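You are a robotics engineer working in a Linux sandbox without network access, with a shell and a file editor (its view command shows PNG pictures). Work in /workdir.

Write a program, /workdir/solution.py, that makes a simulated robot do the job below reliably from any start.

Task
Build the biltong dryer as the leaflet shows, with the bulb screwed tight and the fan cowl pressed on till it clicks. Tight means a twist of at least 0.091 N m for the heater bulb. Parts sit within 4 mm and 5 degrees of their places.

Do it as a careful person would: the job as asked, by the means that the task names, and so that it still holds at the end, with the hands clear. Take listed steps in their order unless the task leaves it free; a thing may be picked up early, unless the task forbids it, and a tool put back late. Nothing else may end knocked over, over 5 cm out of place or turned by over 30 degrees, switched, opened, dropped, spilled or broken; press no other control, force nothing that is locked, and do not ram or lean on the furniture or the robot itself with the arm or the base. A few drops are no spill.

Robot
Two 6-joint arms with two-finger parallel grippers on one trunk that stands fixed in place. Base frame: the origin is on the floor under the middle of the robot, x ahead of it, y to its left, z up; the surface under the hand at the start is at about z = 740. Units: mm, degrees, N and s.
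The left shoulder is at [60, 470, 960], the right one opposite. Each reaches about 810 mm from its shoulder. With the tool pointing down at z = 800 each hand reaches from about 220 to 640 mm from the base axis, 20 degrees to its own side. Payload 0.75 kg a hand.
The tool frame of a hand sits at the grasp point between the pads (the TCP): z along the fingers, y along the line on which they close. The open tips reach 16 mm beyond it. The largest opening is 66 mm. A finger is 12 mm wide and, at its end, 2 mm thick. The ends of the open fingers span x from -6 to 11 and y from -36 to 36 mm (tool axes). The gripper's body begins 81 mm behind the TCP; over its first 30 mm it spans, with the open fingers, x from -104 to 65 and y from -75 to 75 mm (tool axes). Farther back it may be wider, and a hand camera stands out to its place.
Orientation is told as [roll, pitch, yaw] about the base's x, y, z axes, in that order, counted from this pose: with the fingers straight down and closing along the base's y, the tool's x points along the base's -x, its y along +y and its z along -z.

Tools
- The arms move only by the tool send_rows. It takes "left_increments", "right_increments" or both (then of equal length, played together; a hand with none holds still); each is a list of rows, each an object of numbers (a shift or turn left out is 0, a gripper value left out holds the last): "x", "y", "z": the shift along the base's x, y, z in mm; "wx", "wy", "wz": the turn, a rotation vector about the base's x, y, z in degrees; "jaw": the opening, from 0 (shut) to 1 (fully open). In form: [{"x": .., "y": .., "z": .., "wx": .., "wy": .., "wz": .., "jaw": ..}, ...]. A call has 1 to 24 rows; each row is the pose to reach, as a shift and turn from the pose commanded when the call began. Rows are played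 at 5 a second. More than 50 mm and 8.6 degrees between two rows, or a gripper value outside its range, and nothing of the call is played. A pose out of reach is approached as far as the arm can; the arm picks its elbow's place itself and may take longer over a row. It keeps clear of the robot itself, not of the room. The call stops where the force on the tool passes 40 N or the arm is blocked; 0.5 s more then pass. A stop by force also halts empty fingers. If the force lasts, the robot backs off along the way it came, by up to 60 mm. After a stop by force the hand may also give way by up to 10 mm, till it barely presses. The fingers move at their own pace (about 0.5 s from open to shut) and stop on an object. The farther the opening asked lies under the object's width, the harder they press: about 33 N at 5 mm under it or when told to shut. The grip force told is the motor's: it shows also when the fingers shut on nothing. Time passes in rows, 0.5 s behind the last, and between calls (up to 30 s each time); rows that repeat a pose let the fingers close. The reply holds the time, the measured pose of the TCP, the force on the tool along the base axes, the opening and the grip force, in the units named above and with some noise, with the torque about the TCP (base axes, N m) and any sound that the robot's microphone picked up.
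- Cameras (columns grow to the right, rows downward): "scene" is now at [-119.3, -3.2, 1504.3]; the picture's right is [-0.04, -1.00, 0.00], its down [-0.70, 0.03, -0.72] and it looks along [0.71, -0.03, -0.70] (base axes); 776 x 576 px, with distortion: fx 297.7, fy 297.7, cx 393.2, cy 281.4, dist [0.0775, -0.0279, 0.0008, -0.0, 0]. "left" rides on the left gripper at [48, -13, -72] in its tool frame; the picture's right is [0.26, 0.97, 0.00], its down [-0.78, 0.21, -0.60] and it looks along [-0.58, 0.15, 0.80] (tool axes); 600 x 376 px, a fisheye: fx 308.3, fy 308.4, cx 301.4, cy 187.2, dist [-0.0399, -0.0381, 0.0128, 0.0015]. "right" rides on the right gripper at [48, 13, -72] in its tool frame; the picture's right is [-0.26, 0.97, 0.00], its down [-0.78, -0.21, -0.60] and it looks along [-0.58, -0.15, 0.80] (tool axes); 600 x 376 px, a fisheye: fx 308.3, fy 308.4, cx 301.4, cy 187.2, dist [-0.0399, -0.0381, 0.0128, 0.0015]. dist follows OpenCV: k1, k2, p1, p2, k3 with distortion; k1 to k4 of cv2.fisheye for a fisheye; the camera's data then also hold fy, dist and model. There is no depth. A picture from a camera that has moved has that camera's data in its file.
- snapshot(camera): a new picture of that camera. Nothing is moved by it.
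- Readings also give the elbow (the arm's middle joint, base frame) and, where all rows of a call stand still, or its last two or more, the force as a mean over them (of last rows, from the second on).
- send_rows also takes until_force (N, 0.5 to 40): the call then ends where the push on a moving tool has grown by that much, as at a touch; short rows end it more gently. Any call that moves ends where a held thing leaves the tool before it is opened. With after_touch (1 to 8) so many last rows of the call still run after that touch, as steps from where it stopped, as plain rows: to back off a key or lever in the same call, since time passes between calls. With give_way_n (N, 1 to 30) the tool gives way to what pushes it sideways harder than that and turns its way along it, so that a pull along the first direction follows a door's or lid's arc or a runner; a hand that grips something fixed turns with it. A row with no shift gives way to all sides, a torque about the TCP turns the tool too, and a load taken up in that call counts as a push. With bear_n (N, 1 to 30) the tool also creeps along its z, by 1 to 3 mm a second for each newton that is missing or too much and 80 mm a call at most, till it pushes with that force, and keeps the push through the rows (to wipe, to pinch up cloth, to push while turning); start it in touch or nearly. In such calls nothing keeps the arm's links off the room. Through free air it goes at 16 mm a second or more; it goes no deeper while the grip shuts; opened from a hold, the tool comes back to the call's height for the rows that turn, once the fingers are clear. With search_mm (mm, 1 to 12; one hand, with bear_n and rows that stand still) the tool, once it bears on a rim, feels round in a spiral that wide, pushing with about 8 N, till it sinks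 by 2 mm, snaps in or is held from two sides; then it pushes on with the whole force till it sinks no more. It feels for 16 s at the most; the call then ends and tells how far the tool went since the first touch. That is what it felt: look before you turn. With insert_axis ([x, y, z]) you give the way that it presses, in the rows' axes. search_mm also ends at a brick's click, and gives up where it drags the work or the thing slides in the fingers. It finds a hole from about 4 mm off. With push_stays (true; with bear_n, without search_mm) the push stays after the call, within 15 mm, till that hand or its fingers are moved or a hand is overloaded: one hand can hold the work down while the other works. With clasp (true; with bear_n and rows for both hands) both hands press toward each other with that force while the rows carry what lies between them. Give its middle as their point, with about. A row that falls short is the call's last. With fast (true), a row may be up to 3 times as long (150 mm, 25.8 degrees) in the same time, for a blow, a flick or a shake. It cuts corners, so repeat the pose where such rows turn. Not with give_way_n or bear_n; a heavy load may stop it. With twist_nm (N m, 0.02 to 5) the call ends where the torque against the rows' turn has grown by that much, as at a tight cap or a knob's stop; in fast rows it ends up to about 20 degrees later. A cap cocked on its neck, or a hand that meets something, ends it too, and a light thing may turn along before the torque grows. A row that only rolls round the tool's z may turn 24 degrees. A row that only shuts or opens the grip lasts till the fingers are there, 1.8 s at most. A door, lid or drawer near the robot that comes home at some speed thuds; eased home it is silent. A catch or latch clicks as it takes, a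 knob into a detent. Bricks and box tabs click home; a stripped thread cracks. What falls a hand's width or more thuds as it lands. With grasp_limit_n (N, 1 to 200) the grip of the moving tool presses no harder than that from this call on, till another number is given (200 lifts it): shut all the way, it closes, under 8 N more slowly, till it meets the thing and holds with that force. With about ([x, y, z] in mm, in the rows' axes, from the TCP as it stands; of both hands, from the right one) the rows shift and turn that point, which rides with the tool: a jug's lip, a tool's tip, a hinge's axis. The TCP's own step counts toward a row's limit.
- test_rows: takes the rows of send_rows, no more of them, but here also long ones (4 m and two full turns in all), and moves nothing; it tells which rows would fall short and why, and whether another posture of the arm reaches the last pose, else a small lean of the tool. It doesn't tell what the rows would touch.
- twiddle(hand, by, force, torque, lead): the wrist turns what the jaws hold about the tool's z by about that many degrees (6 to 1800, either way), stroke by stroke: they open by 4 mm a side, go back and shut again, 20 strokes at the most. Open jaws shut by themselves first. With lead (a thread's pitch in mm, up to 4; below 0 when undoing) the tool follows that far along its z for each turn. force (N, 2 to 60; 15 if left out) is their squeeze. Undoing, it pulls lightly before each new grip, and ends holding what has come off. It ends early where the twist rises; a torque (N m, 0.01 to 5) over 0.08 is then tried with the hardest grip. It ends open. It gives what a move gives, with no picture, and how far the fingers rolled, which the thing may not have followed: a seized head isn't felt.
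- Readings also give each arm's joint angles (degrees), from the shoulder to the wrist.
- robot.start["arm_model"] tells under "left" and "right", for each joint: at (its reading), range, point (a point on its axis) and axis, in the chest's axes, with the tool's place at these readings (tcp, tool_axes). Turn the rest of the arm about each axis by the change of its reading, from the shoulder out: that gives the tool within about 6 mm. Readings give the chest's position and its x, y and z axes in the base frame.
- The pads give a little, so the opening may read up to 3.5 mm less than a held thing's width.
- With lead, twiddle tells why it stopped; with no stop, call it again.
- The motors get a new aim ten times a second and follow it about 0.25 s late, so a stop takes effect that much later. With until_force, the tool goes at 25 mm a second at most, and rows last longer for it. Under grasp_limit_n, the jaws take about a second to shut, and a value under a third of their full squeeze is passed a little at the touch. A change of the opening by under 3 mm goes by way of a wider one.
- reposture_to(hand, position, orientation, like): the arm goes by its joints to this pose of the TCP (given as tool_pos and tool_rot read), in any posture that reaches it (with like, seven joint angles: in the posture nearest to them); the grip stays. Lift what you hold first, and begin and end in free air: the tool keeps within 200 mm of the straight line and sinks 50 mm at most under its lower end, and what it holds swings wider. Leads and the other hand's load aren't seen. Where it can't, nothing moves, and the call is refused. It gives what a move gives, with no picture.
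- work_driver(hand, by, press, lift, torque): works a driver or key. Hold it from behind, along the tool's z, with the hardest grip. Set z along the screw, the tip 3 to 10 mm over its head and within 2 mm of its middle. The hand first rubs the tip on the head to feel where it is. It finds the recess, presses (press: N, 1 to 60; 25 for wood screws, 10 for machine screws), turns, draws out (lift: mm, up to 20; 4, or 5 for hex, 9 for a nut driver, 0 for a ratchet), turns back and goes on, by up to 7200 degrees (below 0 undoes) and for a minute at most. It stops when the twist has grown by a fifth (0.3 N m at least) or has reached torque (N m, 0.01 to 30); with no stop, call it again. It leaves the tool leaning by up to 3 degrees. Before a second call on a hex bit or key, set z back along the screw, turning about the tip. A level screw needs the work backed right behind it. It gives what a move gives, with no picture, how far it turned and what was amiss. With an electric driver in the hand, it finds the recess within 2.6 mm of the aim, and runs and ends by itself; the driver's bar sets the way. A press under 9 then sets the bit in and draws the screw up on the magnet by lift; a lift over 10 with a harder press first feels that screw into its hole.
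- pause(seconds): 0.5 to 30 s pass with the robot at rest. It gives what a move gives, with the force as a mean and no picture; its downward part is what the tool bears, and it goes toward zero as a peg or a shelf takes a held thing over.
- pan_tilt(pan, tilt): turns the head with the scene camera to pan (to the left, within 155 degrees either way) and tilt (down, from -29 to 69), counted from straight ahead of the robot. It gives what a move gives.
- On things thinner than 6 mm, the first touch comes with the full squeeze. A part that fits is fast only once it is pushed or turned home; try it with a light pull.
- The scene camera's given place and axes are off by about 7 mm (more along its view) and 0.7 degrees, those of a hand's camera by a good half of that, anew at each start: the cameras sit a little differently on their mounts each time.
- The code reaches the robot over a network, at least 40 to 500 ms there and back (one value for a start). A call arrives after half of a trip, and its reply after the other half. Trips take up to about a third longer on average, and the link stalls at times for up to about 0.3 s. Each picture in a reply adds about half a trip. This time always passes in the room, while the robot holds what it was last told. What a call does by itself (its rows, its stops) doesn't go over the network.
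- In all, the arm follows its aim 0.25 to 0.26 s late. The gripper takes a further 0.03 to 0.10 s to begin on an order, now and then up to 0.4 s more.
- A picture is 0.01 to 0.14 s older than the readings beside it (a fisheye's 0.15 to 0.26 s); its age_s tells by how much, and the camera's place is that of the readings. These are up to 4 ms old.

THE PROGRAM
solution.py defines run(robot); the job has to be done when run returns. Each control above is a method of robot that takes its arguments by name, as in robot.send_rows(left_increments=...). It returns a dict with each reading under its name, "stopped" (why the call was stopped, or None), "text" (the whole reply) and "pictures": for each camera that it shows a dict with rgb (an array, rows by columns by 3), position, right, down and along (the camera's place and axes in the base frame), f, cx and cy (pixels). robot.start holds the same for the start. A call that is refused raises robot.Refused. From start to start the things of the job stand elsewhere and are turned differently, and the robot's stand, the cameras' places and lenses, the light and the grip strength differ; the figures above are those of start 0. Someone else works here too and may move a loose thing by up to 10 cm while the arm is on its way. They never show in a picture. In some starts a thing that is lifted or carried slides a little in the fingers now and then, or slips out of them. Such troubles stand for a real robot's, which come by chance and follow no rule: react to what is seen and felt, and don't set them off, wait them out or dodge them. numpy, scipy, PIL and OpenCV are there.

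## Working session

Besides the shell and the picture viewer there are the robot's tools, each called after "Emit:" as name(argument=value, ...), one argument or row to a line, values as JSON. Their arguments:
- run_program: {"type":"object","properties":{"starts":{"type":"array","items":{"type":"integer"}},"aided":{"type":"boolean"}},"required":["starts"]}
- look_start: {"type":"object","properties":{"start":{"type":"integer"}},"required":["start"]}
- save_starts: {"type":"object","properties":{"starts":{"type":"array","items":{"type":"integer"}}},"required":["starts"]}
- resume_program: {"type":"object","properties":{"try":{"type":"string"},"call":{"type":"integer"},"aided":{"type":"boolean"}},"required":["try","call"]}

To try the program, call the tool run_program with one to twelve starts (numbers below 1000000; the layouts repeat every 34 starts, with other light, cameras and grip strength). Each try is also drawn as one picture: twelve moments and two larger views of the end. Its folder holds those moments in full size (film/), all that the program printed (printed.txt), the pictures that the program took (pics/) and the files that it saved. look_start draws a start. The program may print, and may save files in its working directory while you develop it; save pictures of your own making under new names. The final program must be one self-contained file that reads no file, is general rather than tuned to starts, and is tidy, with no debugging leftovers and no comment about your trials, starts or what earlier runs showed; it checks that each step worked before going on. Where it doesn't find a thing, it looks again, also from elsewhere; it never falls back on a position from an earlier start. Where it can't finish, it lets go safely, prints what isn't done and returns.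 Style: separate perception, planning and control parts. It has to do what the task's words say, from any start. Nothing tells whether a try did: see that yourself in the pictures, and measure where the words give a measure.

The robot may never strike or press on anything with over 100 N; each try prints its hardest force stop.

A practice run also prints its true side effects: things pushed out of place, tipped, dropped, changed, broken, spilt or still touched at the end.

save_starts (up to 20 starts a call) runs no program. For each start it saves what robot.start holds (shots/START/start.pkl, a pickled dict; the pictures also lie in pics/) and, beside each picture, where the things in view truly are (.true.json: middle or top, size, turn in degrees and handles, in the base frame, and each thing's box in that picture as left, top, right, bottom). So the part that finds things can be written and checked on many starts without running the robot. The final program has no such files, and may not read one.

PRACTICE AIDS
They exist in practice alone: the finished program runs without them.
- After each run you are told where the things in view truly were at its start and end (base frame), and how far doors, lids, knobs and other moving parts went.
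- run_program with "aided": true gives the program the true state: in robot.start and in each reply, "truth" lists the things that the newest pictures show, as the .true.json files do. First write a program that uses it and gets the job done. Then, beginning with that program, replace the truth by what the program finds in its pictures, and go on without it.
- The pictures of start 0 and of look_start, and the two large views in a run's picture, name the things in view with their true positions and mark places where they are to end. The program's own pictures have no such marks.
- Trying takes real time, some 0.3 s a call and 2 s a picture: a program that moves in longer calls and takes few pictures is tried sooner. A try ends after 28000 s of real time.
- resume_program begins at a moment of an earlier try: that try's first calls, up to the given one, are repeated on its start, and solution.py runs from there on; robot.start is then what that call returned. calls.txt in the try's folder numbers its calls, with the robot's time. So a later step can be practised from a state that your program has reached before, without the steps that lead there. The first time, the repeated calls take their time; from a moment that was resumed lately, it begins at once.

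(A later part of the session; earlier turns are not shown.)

View /workdir/view/a.png

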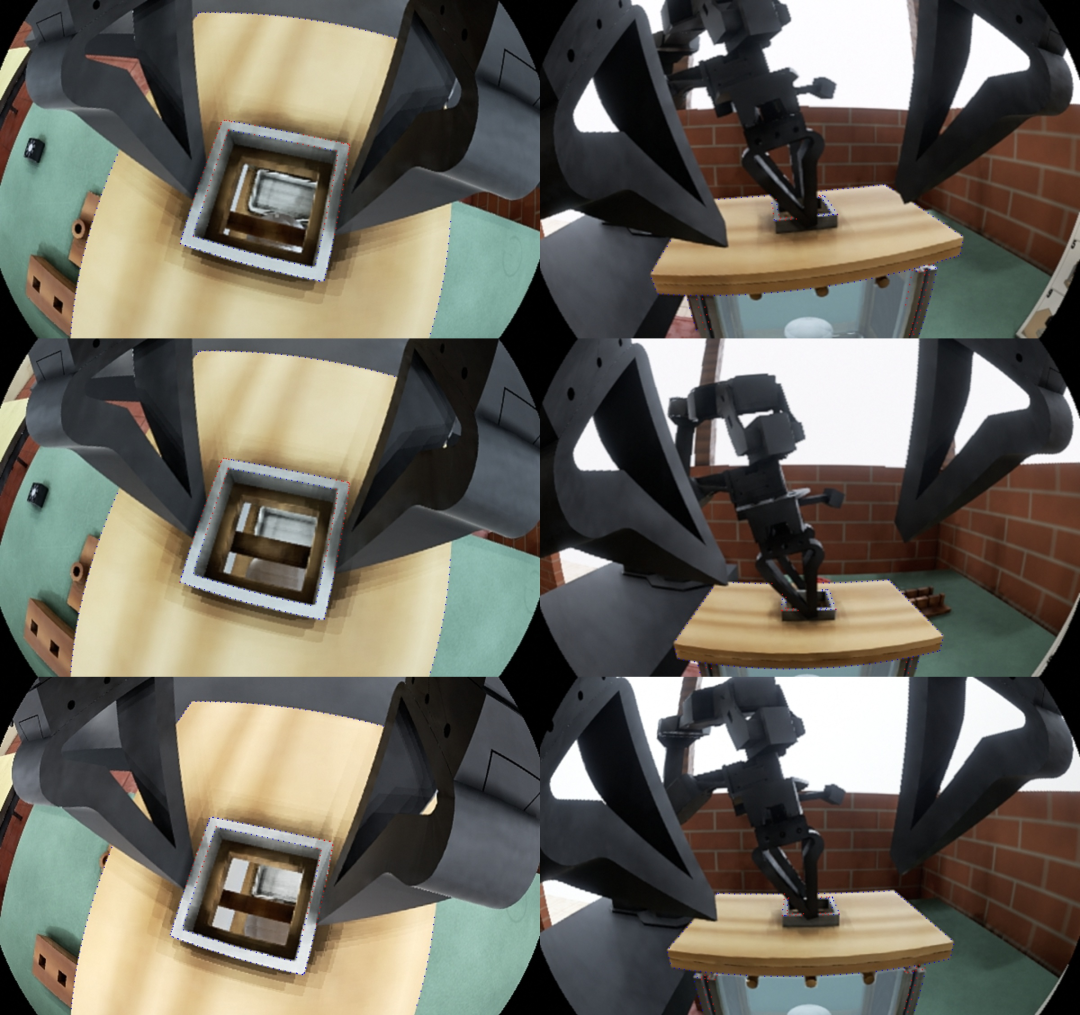

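```bash
cd /workdir; wc -l src/*; diff -rq src /tmp/w/src_042; ls /tmp/w/d/ 2>/dev/null; ls /tmp/w/d/* | head -50; tail -3 /tmp/w/dump*.txt; ps aux | grep python | head
```

```text
   217 src/1_geometry.py
   204 src/2_kit.py
   317 src/3_vision.py
   285 src/4_finding.py
   704 src/5_planning.py
   180 src/6_control.py
   578 src/7_job.py
  2485 total
037_start34
037_start35
037_start37
037_start38
037_start42
037_start43
037_start44
040_start75
040_start96
042_start36
042_start51
/tmp/w/d/037_start34:
0104_relate_sight.pkl
0108_relate_sight.pkl
0111_relate_sight.pkl
0119_relate_check.pkl
0135_relate_sight.pkl
0143_relate_sight.pkl
0146_relate_sight.pkl
0154_relate_check.pkl
0168_relate_sight.pkl
0175_relate_sight.pkl
0178_relate_sight.pkl
0185_relate_check.pkl
0201_relate_sight.pkl
0205_relate_sight.pkl
0208_relate_sight.pkl
0215_relate_check.pkl
0227_relate_sight.pkl
0230_post_tops_span.pkl
0230_relate_sight.pkl
0237_post_tops_span.pkl
0237_relate_sight.pkl
0244_relate_check.pkl

/tmp/w/d/037_start35:
0140_relate_sight.pkl
0150_relate_sight.pkl
0153_relate_sight.pkl
0161_relate_check.pkl
0175_relate_sight.pkl
0179_relate_sight.pkl
0182_relate_sight.pkl
0190_relate_check.pkl
0206_relate_sight.pkl
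0217_relate_sight.pkl
0220_relate_sight.pkl
0228_relate_check.pkl
0243_relate_sight.pkl
0249_relate_sight.pkl
0252_relate_sight.pkl
0260_relate_check.pkl
0273_relate_sight.pkl
0276_post_tops_span.pkl
0276_relate_sight.pkl
0281_post_tops_span.pkl
0281_relate_sight.pkl
0289_relate_check.pkl
0303_relate_sight.pkl
0309_post_tops_span.pkl
0309_relate_sight.pkl
agent    12789  0.0  0.0   4320  2640 ?        S    02:27   0:00 grep pythontail: option used in invalid context -- 3
```

```bash
cd /workdir; cat src/7_job* | head -c 29000
```

```text
# ======================================================================================
# The job
# ======================================================================================

LARGE_KINDS = (BASE, LID, STAND, LEAFLET, RACK, TRAY)
SMALL_KINDS = (COWL, DISH, DISH, SHIELD, FAN, BULB, ROD, ROD, ROD)
TIGHT, BULB_HOME = 0.14, 31.3


class Workshop:
    """The robot and what it knows of the table."""

    def __init__(self, robot):
        self.robot = robot
        self.arms = {hand: Arm(robot, hand) for hand in HANDS}
        for arm, twin in itertools.permutations(self.arms.values()):
            arm.twin = twin
        self.eyes = Eyes(robot, self.arms)
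        self.things, self.table = [PLATFORM], None

    def all(self, *kinds):
        return [thing for thing in self.things if thing.kind in kinds]

    def all_but(self, *things):
        return [thing for thing in self.things if thing not in things]

    def lacks(self, kind):
        return len(self.all(kind)) < (LARGE_KINDS + SMALL_KINDS).count(kind)

    def space(self, arm, gap=None, more=()):
        load = arm.load and Thing(arm.load.kind, arm.hold)
        return Space(arm.hand, self.all_but(arm.load) + arm.twin.pieces() + list(more), gap or arm.gap, load)

    def travel(self, arm, joints):
        arm.follow(self.space(arm).path(arm.joints, joints))

    def park(self, arm):
        posture = parking_posture(arm.hand)
        if way_length(arm.joints, posture) > 40:
            self.travel(arm, posture)

    def wake(self):
        for hand, arm in self.arms.items():
            find_mount(arm.calibration, self.eyes.develop(hand, self.robot.start["pictures"][hand]), WIDEST_GAP)
            arm.lose_command()
        for arm in sorted(self.arms.values(), key=lambda arm: -abs(arm.tool[1, 3])):
            if arm.tool[2, 3] < 1030:
                arm.follow([arm.joints, arm.joints - [0, (1040 - arm.tool[2, 3]) / 6, 0, 0, 0, 0]])
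            self.park(arm)
        self.robot.pan_tilt(pan=0, tilt=50)

    def discover(self, kinds, pictures):
        """Enters those of the lacking things that the pictures show. Returns them in groups that move as one."""
        groups = []
        for kind in filter(self.lacks, kinds):
            group = new_group(kind)
            spread = ON_ANYTHING if kind in SMALL_KINDS else ROUGHLY if kind is LEAFLET else ON_TABLE
            if spot(group, pictures, self.things, WORK_AREA, spread, (0, 14) if kind in SMALL_KINDS else (0,)):
                self.things += group
                groups.append(group)
        return groups

    def survey(self):
        """Finds everything on the table, and with it the errors of the arms and cameras."""
        overview = self.eyes.take("scene")
        given, self.table = overview.pose, find_table(overview)
        pictures, slack, landmarks = [overview], [Freedom([overview], overview.pose, (5, 5, 9, 0.5, 0.5, 0.5))], []

        def add_landmarks():
            landmarks.extend(Freedom(group, group[0].pose, ON_TABLE)
                             for group in self.discover(LARGE_KINDS, pictures) if group[0].kind is not LEAFLET)

        add_landmarks()
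        adjust(pictures, [], landmarks, slack, (3, 2))
        tour = Tour(self.table, WORK_AREA)
        for hand, arm in self.arms.items():
            for lowest, margin in ((1040, 75), (1020, 70), (980, 60), (900, 50), (880, 45), (880, 45)):
                if self.go_to_view(arm, tour, self.all(BASE, LID, TRAY, STAND), lowest, margin):
                    picture = self.eyes.take(hand)
                    pictures.append(picture)
                    register(picture, arm.calibration, [thing for group in landmarks for thing in group.members])
                    slack.append(Freedom([picture], picture.pose, UNSTEADY))
            self.park(arm)
            add_landmarks()
        adjust(pictures, [arm.calibration for arm in self.arms.values()], landmarks, slack, (12, 8, 5, 3, 2))
        self.eyes.head_error = inv(given) @ overview.pose
        self.discover(SMALL_KINDS * 2, pictures)
        self.look_for(*LARGE_KINDS, *SMALL_KINDS)

    def go_to_view(self, arm, tour, landmarks=(), lowest=880, margin=45):
        """Takes a hand to its next view, high up while a tall thing is yet to be found. Returns whether it got there."""
        if any(map(self.lacks, (STAND, RACK, LEAFLET))):
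            lowest = 1040
        for _ in range(3):
            with contextlib.suppress(Trouble):
                self.travel(arm, tour.next_view(self.space(arm), arm.calibration.mount, landmarks, lowest, margin))
                return True
        return False

    def views(self, area, height, rounds):
        """Yields more and more pictures of an area, from the head and from the hands that are free."""
        tour = Tour(self.table, area, height)
        free = sorted((arm for arm in self.arms.values() if not arm.load),
                      key=lambda arm: norm(area.mean(0) - SHOULDER[arm.hand][:2]))
        for arm in free:
            self.park(arm)
        pictures = [self.eyes.take("scene")]
        for arm in itertools.islice(itertools.cycle(free), rounds):
            pictures += [self.eyes.take(arm.hand) for _ in range(2) if self.go_to_view(arm, tour)]
            self.park(arm)
            yield pictures

    def look_for(self, *kinds):
        """Looks the table over again if a thing of these kinds is lacking."""
        if any(map(self.lacks, kinds)):
            for pictures in self.views(WORK_AREA, TABLE_Z + 20, 4):
                self.discover(kinds, pictures)
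                if not any(map(self.lacks, kinds)):
                    break

    def find_again(self, group, places=()):
        """Looks for things that move as one: near their last known pose, near their places, then all over the table."""
        thing, scene = group[0], self.all_but(*group)
        spread, floors = (ON_ANYTHING, (0, 14, 31)) if thing.kind in PLACES else (ON_TABLE, (0,))
        searches = [(around(thing.middle, 130), thing.middle[2], 2)]
        for place in places[:1]:
            floors += (place[2, 3] - TABLE_Z + 6,)
            searches.append((around(place[:3, 3], 160), place[2, 3] + thing.kind.height, 2))
        for area, height, rounds in searches + [(WORK_AREA, TABLE_Z + 20, 4)]:
            for pictures in self.views(area, height, rounds):
                if spot(group, pictures, scene, area, spread, floors, [thing.pose, *places]):
                    return
        raise Trouble(f"the {thing.kind.name} is nowhere to be seen", thing)

    def open_wide(self, arm):
        if self.space(arm, WIDEST_GAP).clearance(arm.joints) > 4:
            arm.set_gap(WIDEST_GAP)

    def take(self, thing, grip):
        """Looks at a thing from close by and grips it. Returns the arm."""
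        arm = self.arms[grip.hand]
        if arm.load or arm.twin.load:
            raise Trouble("a hand is still full")
        GRIPS[thing.kind].tried[arm.hand].append(thing.pose @ grip.pose)
        self.park(arm.twin)
        above = joints_for(arm.hand, thing.pose @ grip.pose @ move(z=-grip.back_off))
        if self.space(arm).clearance(above) < 8:
            arm.set_gap(grip.gap)
        self.travel(arm, above)
        if not refine([thing], [self.eyes.take(arm.hand)], self.things, NUDGED):
            raise Trouble(f"the {thing.kind.name} isn't where it was", thing)
        planned = thing.pose
        arm.set_gap(grip.gap)
        arm.glide(planned @ grip.pose)
        arm.settle(planned @ grip.pose, tolerance=COARSE)
        arm.grip(thing, grip.width)
        slide = difference(arm.hold @ grip.pose @ PINCH, PINCH) * [1, 0, 1, 0, 1, 0]
        arm.hold = displaced(PINCH, slide) @ inv(grip.held @ PINCH)
        arm.refuge, thing.pose = planned @ grip.pose @ inv(grip.held), arm.tool @ arm.hold
        return arm

    def fetch(self, thing, grip):
        """Takes a thing and lifts it. Returns the arm."""
        arm = self.take(thing, grip)
        arm.glide(move(z=GRIPS[thing.kind].lift) @ arm.tool, 50)
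        return arm

    def bring(self, arm, pose):
        self.travel(arm, joints_for(arm.hand, pose @ inv(arm.hold)))

    def leave(self, arm, back_off):
        arm.release()
        for way in (arm.tool @ move(z=-back_off), move(z=back_off) @ arm.tool):
            with contextlib.suppress(Trouble):
                arm.glide(way)
                break
        self.open_wide(arm)

    def put_down(self, arm, goal, back_off):
        thing, above = arm.load, move(z=GRIPS[arm.load.kind].lift) @ goal
        self.bring(arm, above)
        picture = self.eyes.take(arm.hand)
        find_in_hand(thing, arm.tool @ PINCH, picture, self.things)
        fit([picture], [thing], [Freedom([thing], arm.tool @ PINCH, IN_HAND)], self.things, (14, 8, 5, 3, 2))
        arm.hold = inv(arm.tool) @ thing.pose
        arm.settle(above, arm.hold, COARSE)
        arm.carry(move(z=[6]) @ goal, 80)
        arm.carry(move(z=[-3]) @ goal, 25)
        thing.pose = goal
        self.leave(arm, back_off)
        if not refine([thing], [self.eyes.take(arm.hand)], self.things, NUDGED):
            raise Trouble(f"the {thing.kind.name} didn't stay where it was put", thing)

    def slide(self, thing, route):
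        """Slides a heavy thing along a route as far as one grip holds. The hand bears only a part of its weight."""
        grip, count = sliding_grip(thing.kind, route, self.all_but(thing))
        arm = self.take(thing, grip)
        for leg in legs_of(route[:count]):
            arm.carry(leg, 80)
            arm.origin = thing.pose
            if not refine([thing], [self.eyes.take(arm.hand)], self.things, NUDGED):
                raise Trouble(f"the {thing.kind.name} doesn't follow the hand", thing)
            if np.any(np.abs(difference(thing.pose, arm.origin)) > (3, 3, 2.5, 5, 5, 5)):
                break
        thing.pose = flat_on_table(thing.pose)
        self.leave(arm, grip.back_off)
        if not refine([thing], [self.eyes.take(arm.hand)], self.things, ON_TABLE):
            raise Trouble(f"the {thing.kind.name} isn't where it was left", thing)

    def unload(self, arm, last_try):
        """Stands the load on the table, or puts it back: a panel has to go back, unless that keeps failing."""
        kind, goal = arm.load.kind, arm.refuge
        if (kind in PANELS) == last_try:
            goal = refuge(Space(arm.hand, self.all_but(arm.load), arm.gap + OPEN_TO_LEAVE), kind, arm.hold, self.table)
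        self.put_down(arm, goal, 60)

    def clear_hands(self):
        """Puts down what is held, and takes both hands out of the work."""
        for arm in sorted(self.arms.values(), key=lambda arm: (bool(arm.load), -arm.tool[2, 3])):
            for last_try in (False, False, True):
                with contextlib.suppress(Trouble):
                    if arm.load and arm.load.kind in PLACES and norm(difference(arm.load.pose, arm.refuge)[:3]) > 10:
                        self.unload(arm, last_try)
                    elif arm.load or self.space(arm).clearance(arm.joints) < 20:
                        self.leave(arm, 30)
                    self.park(arm)
                    self.open_wide(arm)
                    break


class Builder:
    """Goes through the leaflet's steps."""

    def __init__(self, shop):
        if shop.lacks(BASE):
            raise Trouble("the base is nowhere to be seen")
        self.shop, self.dryer = shop, shop.all(BASE)
        self.base, = self.dryer
        self.base_is_set = self.bulb_is_tight = self.stand_is_shifted = False

    @property
    def cowl_has_clicked(self):
        return any(arm.heard_click for arm in self.shop.arms.values())

    def loose(self, *kinds):
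        return [thing for thing in self.shop.all(*kinds) if thing not in self.dryer]

    def set_aside(self, part, base, place=None, keep_out=()):
        """Puts a part down on a free spot of the table, from where it can get on to its place."""
        shop, others = self.shop, self.shop.all_but(part)
        goal = base @ (PLACES[part.kind][len(PLACES[part.kind]) // 2] if place is None else place)
        for look in part.kind.looks[:2]:
            transfer = resting_place(part, goal, shop.table, others, scene_before(part.kind, others, base), list(keep_out), look.attitude)
            if transfer:
                shop.put_down(shop.fetch(part, transfer.grip), transfer.goal, transfer.grip.back_off)
                return
        raise Trouble(f"the {part.kind.name} can't be taken anywhere")

    def uncover(self, part, base, keep_out=()):
        """Sets aside what lies on a part or keeps the hands from it."""
        for other in self.loose(*STEADY):
            if other is not part and lies_on(other, part):
                self.set_aside(other, base, keep_out=keep_out)
        near = sorted((other for other in self.loose(POST, *STEADY) if other is not part),
                      key=lambda other: norm((other.middle - part.middle)[:2]))[:5]
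        for count in range(3):
            cost, blockers = min(((taking_cost(part, self.shop.all_but(part, *some)), some)
                                  for some in itertools.combinations(near, count)), key=lambda pair: pair[0], default=(0, ()))
            if cost < 25:
                for other in blockers:
                    self.set_aside(other, base, keep_out=[*keep_out, Thing(ELBOW_ROOM, move(*part.middle))])
                return
        for stand in self.shop.all(STAND):
            if clearance(*part.beads, [stand]) < 50 and not (self.loose(POST) or self.stand_is_shifted):
                self.shop.slide(stand, making_way(stand, part, self.shop.things, self.shop.table))
                self.stand_is_shifted = True

    def set_base(self):
        """Clears a way, and slides the base to where both hands can work on it."""
        shop, base = self.shop, self.base
        route, in_way = base_route(base, shop.things, shop.table)
        keep_out = [Thing(BASE, pose) for pose in route[::-2]]
        for thing in in_way:
            if floor_gaps(BASE, route, [thing]).min() < 10:
                self.uncover(thing, route[-1], keep_out)
                self.set_aside(thing, route[-1], keep_out=keep_out)
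        for _ in range(12):
            if len(route) > 1:
                shop.slide(base, route)
                route = rest_of_route(route, base.pose)
        if len(route) > 1:
            raise Trouble("the base doesn't get to where it is slid", base)
        self.base_is_set = True

    def watch(self, arm, poses):
        """Brings the other hand's camera to where it sees the load, clear of where that is to go."""
        shop, watcher = self.shop, arm.twin
        swept = [piece for joints in joints_for(arm.hand, poses @ inv(arm.hold)) for piece in arm_pieces(arm.hand, joints, arm.gap)]
        shop.open_wide(watcher)
        shop.travel(watcher, watching_posture(shop.space(watcher, more=swept), watcher.calibration.mount, arm.load,
                                              landmarks_for(arm.load.kind, self.dryer), arm.tool[:3, 1]))

    def sight(self, arm, place):
        """Measures how the load lies in the hand. Returns its place as this arm has to aim for it, and the pictures."""
        shop, part = self.shop, arm.load
        pictures = [shop.eyes.take(hand) for hand in (arm.twin.hand, arm.hand)][::-1]
        part.pose, standing = arm.tool @ arm.hold, self.base.pose
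        find_in_hand(part, arm.tool @ PINCH, pictures[0], shop.things)
        correction, part_shown, dryer_shown = relate(part, arm.tool @ PINCH, IN_HAND, self.dryer, pictures, shop.things)
        if dryer_shown < 0.33:
            put_at(self.dryer, standing)
            raise Trouble("the dryer isn't where it was", self.base)
        if part_shown < 0.22:
            raise Trouble(f"the {part.kind.name} can't be made out in the hand")
        arm.hold = inv(correction @ arm.tool) @ part.pose
        part.pose = arm.tool @ arm.hold
        return inv(correction) @ self.base.pose @ place, pictures

    def span(self, place, pictures):
        """From the top of one post at a panel's place to that of the other."""
        goal = self.base.pose @ place
        posts = [post for post in self.dryer if post.kind is POST and abs((inv(goal) @ post.pose)[1, 3]) < 20]
        qualities, tops = zip(*[post_top(post, pictures, self.shop.things) for post in posts])
        if min(qualities) < 0.22:
            raise Trouble("a post isn't seen in its socket", posts[np.argmin(qualities)])
        return (tops[1] - tops[0]) @ goal[:3, :2]

    def sweep(self, arm, place, goal, sides, upright):
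        """Sweeps the load's leading corner home. Returns the place as last seen, and whether the load is in."""
        part, entry = arm.load, ENTRIES[arm.load.kind]
        poses = entry.poses(entry.sweep, sides)
        for _ in range(3):
            arm.carry(goal @ poses, 30, entry.push)
            if part.kind in PANELS:
                arm.settle(goal @ poses[-1], arm.hold, entry.tolerance)
            goal, pictures = self.sight(arm, place)
            caught = entry.caught(inv(goal) @ part.pose, sides)
            if part.kind in PANELS:
                caught &= np.all(np.abs(self.span(place, pictures) - upright) < (2, 5))
            if caught:
                break
            poses = PANEL_SHAKE if part.kind in PANELS else poses[-1:]
        return goal, caught

    def lower(self, arm, place, goal, sides):
        """Takes the load the rest of the way down, a panel only as far as the hand is clear. Returns whether it went."""
        part, entry, stop = arm.load, ENTRIES[arm.load.kind], 0.0
        if part.kind in PANELS:
            stop = lowest_release(Space(arm.hand, self.dryer, arm.gap + OPEN_TO_LEAVE), goal @ inv(arm.hold))
        arm.carry(goal @ move(z=stop) @ entry.poses(entry.finish, sides), 50, 1.5)
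        if part.kind in (DISH, ROD, LID, COWL):
            goal, _ = self.sight(arm, place)
        if entry.rise(inv(goal) @ part.pose) > stop + entry.proud:
            return False
        if part.kind in (ROD, LID, COWL):
            arm.push = 0.0
            arm.settle(goal, arm.hold, SIDEWAYS)
        return True

    def attempt(self, arm, place, sides):
        """Tries once to put the load in from above, with these sides leading. Returns whether it went in."""
        part, entry = arm.load, ENTRIES[arm.load.kind]
        goal, _ = self.sight(arm, place)
        for index, stop in enumerate(entry.poses(entry.stops, sides)):
            arm.carry([goal @ stop], 40 if index else 100)
            arm.settle(goal @ stop @ entry.lead(sides), arm.hold @ entry.lead(sides), entry.tolerance if index else COARSE)
            if not index:
                goal, pictures = self.sight(arm, place)
                upright = self.span(place, pictures) if part.kind in PANELS else None
        try:
            goal, caught = self.sweep(arm, place, goal, sides, upright) if entry.sweep else (goal, True)
            return caught and self.lower(arm, place, goal, sides)
        except Trouble:
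            if not arm.load:
                raise
            return False

    def insert(self, arm, place):
        """Puts the load into its place, beginning anew from above wherever it doesn't go in."""
        part, entry, goal = arm.load, ENTRIES[arm.load.kind], self.base.pose @ place
        self.shop.bring(arm, goal @ move(z=entry.height))
        choices = entry.best_sides(self.shop.space(arm), goal, arm.hold)
        self.watch(arm, goal @ [np.eye(4), *(entry.poses(entry.stops, sides)[0] for sides in choices)])
        for sides in itertools.islice(itertools.cycle(choices), 3):
            if self.attempt(arm, place, sides):
                return
            arm.carry([move(z=entry.height - (inv(goal) @ part.pose)[2, 3]) @ part.pose], 60)
        raise Trouble(f"the {part.kind.name} doesn't go in")

    def deliver(self, arm, place):
        """Inserts the load. Where that fails with the load still in the hand, it is watched from elsewhere."""
        for tries_left in (2, 1, 0):
            try:
                self.insert(arm, place)
                return
            except Trouble as trouble:
                if not (arm.load and tries_left):
                    raise
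                self.shop.park(arm.twin)
                if trouble.thing is self.base:
                    self.shop.find_again(self.dryer)

    def check(self, arm, part, place):
        """Looks whether a part that was let go sits in its place."""
        shop = self.shop
        pictures = [shop.eyes.take(hand) for hand in (arm.hand, arm.twin.hand)]
        part.pose = self.base.pose @ place
        _, shown, _ = relate(part, part.pose @ move(*part.kind.bounds.middle), SEATED[part.kind], self.dryer, pictures, shop.things)
        if shown < 0.25 or not self.adopt(part):
            raise Trouble(f"the {part.kind.name} doesn't sit in its place", part)

    def adopt(self, part):
        """Counts a part to the dryer if it sits in one of its places."""
        for place in self.open_places(part.kind):
            if sits_at(part, self.base.pose @ place):
                part.pose = self.base.pose @ place
                self.dryer.append(part)
        return part in self.dryer

    def add(self, part, place):
        """Fetches a part, by way of the table if no one grip serves, and puts it in its place."""
        shop, base = self.shop, self.base
        self.uncover(part, base.pose)
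        transfer = Transfer(part.kind, part.pose, base.pose @ place, shop.all_but(part))
        for most in (16 if part.kind in STEADY else 30, 40):
            if transfer.cost > most and part.kind not in PANELS:
                self.set_aside(part, base.pose, place)
                transfer = Transfer(part.kind, part.pose, base.pose @ place, shop.all_but(part))
        if not transfer.grip:
            raise Trouble(f"no grip takes the {part.kind.name} to its place")
        arm = shop.fetch(part, transfer.grip)
        self.deliver(arm, place)
        shop.leave(arm, transfer.grip.back_off)
        self.check(arm, part, place)

    def bulb_height(self, arm, bulb):
        picture = self.shop.eyes.take(arm.hand)
        if not refine(self.dryer, [picture], self.shop.things, NUDGED):
            raise Trouble("the dryer isn't where it was", self.base)
        if not refine([bulb], [picture], self.shop.things, ALONG_AXIS):
            raise Trouble("the bulb isn't in its holder", bulb)
        return bulb.pose[2, 3] - self.base.pose[2, 3]

    def tighten(self, bulb):
        """Screws the bulb down stroke by stroke, while the other hand keeps the base from turning along."""
        shop, base = self.shop, self.base
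        hand, start, hold = screwing_plan(base.pose, shop.all_but(base))
        arm = shop.arms[hand]
        holder, grip = arm.twin, inv(base.pose) @ tool_pose(hand, start)
        shop.park(holder)
        shop.travel(arm, joints_for(hand, move(z=45) @ base.pose @ grip))
        holder.set_gap(2)
        shop.travel(holder, joints_for(holder.hand, move(z=25) @ tool_pose(holder.hand, hold)))
        self.bulb_height(arm, bulb)
        holder.follow([holder.joints, hold], 60)
        stops = 0
        for _ in range(16):
            if not holder.push:
                holder.follow([holder.joints, hold], push=10)
            arm.follow([arm.joints, joints_for(hand, base.pose @ grip)], 110, 40)
            arm.settle(base.pose @ grip, tolerance=COARSE)
            arm.grip(Thing(BULB, bulb.pose), 25.6)
            stops = stops + 1 if arm.screw(np.linspace(0, STROKE / 3 if stops else STROKE, 23), TIGHT) else 0
            arm.set_gap(40)
            self.bulb_is_tight = self.bulb_height(arm, bulb) < BULB_HOME + 2.5 and stops >= 2
            if self.bulb_is_tight:
                break
        for hand, rise in ((arm, 45), (holder, 25)):
            hand.glide(move(z=rise) @ hand.tool)
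            shop.open_wide(hand)
        if not self.bulb_is_tight:
            raise Trouble("the bulb doesn't come tight")

    def snap_on(self, cowl):
        """Presses on two sides of the cowl's top till it clicks."""
        shop = self.shop
        hand, posture = pressing_plan(cowl.pose, shop.all_but(cowl))
        arm, touch = shop.arms[hand], inv(cowl.pose) @ tool_pose(hand, posture)
        shop.park(arm.twin)
        shop.travel(arm, joints_for(hand, move(z=25) @ cowl.pose @ touch))
        if not refine([cowl], [shop.eyes.take(hand)], shop.things, NUDGED):
            raise Trouble("the cowl isn't on the collar", cowl)
        arm.glide(move(z=10) @ cowl.pose @ touch, gap=45)
        arm.settle(move(z=10) @ cowl.pose @ touch, tolerance=COARSE)
        arm.glide(cowl.pose @ touch, 30)
        arm.press(cowl.pose @ touch)
        arm.glide(move(z=35) @ arm.tool)
        if not self.cowl_has_clicked:
            raise Trouble("the cowl doesn't click", cowl)

    def bring_forward(self):
        """Moves the last parts away from where the dryer's walls would shut them off."""
        for part in self.loose(ROD, LID, FAN, COWL):
            others = self.shop.all_but(part)
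            if taking_cost(part, scene_before(part.kind, others, self.base.pose)) > taking_cost(part, others) + 6:
                self.uncover(part, self.base.pose)
                self.set_aside(part, self.base.pose)

    def open_places(self, kind):
        filled = [part.middle for part in self.dryer if part.kind is kind]
        return [place for place in PLACES[kind]
                if all(norm(Thing(kind, self.base.pose @ place).middle - middle) > 20 for middle in filled)]

    def add_all(self, kind):
        while places := self.open_places(kind):
            if kind in (POST, *PANELS):
                self.bring_forward()
            self.shop.look_for({POST: STAND, MESH: RACK, PANE: RACK}.get(kind, kind))
            parts = self.loose(kind)
            if not parts:
                raise Trouble(f"a {kind.name} is nowhere to be seen")
            i, j = next_transfer(parts, self.base.pose @ places, self.shop.things)
            self.add(parts[i], places[j])

    def go_on(self):
        """Does the steps that are left, in their order."""
        if not self.base_is_set:
            self.set_base()
        for kind in PLACES:
            self.add_all(kind)
            if kind is BULB and not self.bulb_is_tight:
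                self.tighten(*self.shop.all(BULB))
        if not self.cowl_has_clicked:
            self.snap_on(*self.shop.all(COWL))

    def trace(self, thing):
        """Finds out where a thing is whose pose is in doubt. What it stood in may have been moved with it."""
        shop = self.shop
        for bearer in shop.all(STAND, RACK):
            held = [part for part in self.loose(POST, *PANELS) if lies_on(part, bearer) and lean(part.pose) < 10]
            if thing is bearer:
                shop.find_again([bearer, *held])
            elif thing in held:
                seat = inv(bearer.pose) @ thing.pose
                shop.find_again([bearer, *(part for part in held if part is not thing)])
                thing.pose = bearer.pose @ seat
        if thing is self.base:
            shop.find_again(self.dryer)
        elif thing in shop.all(*PLACES):
            if thing in self.dryer:
                self.dryer.remove(thing)
            shop.find_again([thing], self.base.pose @ self.open_places(thing.kind))
            self.adopt(thing)

    def build(self):
        """Builds the dryer. After a trouble it clears the hands, looks anew and goes on, till that is of no use."""
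        troubles, doubt = collections.Counter(), None
        while True:
            try:
                self.trace(doubt)
                self.go_on()
                return
            except (Trouble, ValueError) as trouble:
                print(f"Trouble: {trouble}")
                troubles[str(trouble), len(self.dryer)] += 1
                if max(troubles.values()) > 5 or troubles.total() > 40:
                    raise Trouble(str(trouble)) from trouble
                doubt = getattr(trouble, "thing", None)
                self.shop.clear_hands()

    def undone(self):
        missing = [f"{len(places)} x {kind.name}" for kind in PLACES if (places := self.open_places(kind))]
        return missing + ["tightening the bulb"] * (not self.bulb_is_tight) + ["the cowl's click"] * (not self.cowl_has_clicked)


def run(robot):
    shop, builder = Workshop(robot), None
    try:
        shop.wake()
        shop.survey()
        builder = Builder(shop)
        builder.build()
        print("The dryer is built.")
    except (Trouble, robot.Refused) as trouble:
        print(f"Stopped, as {trouble}. Not done:", ", ".join(builder.undone()) if builder else "the whole build")
    shop.clear_hands()
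```

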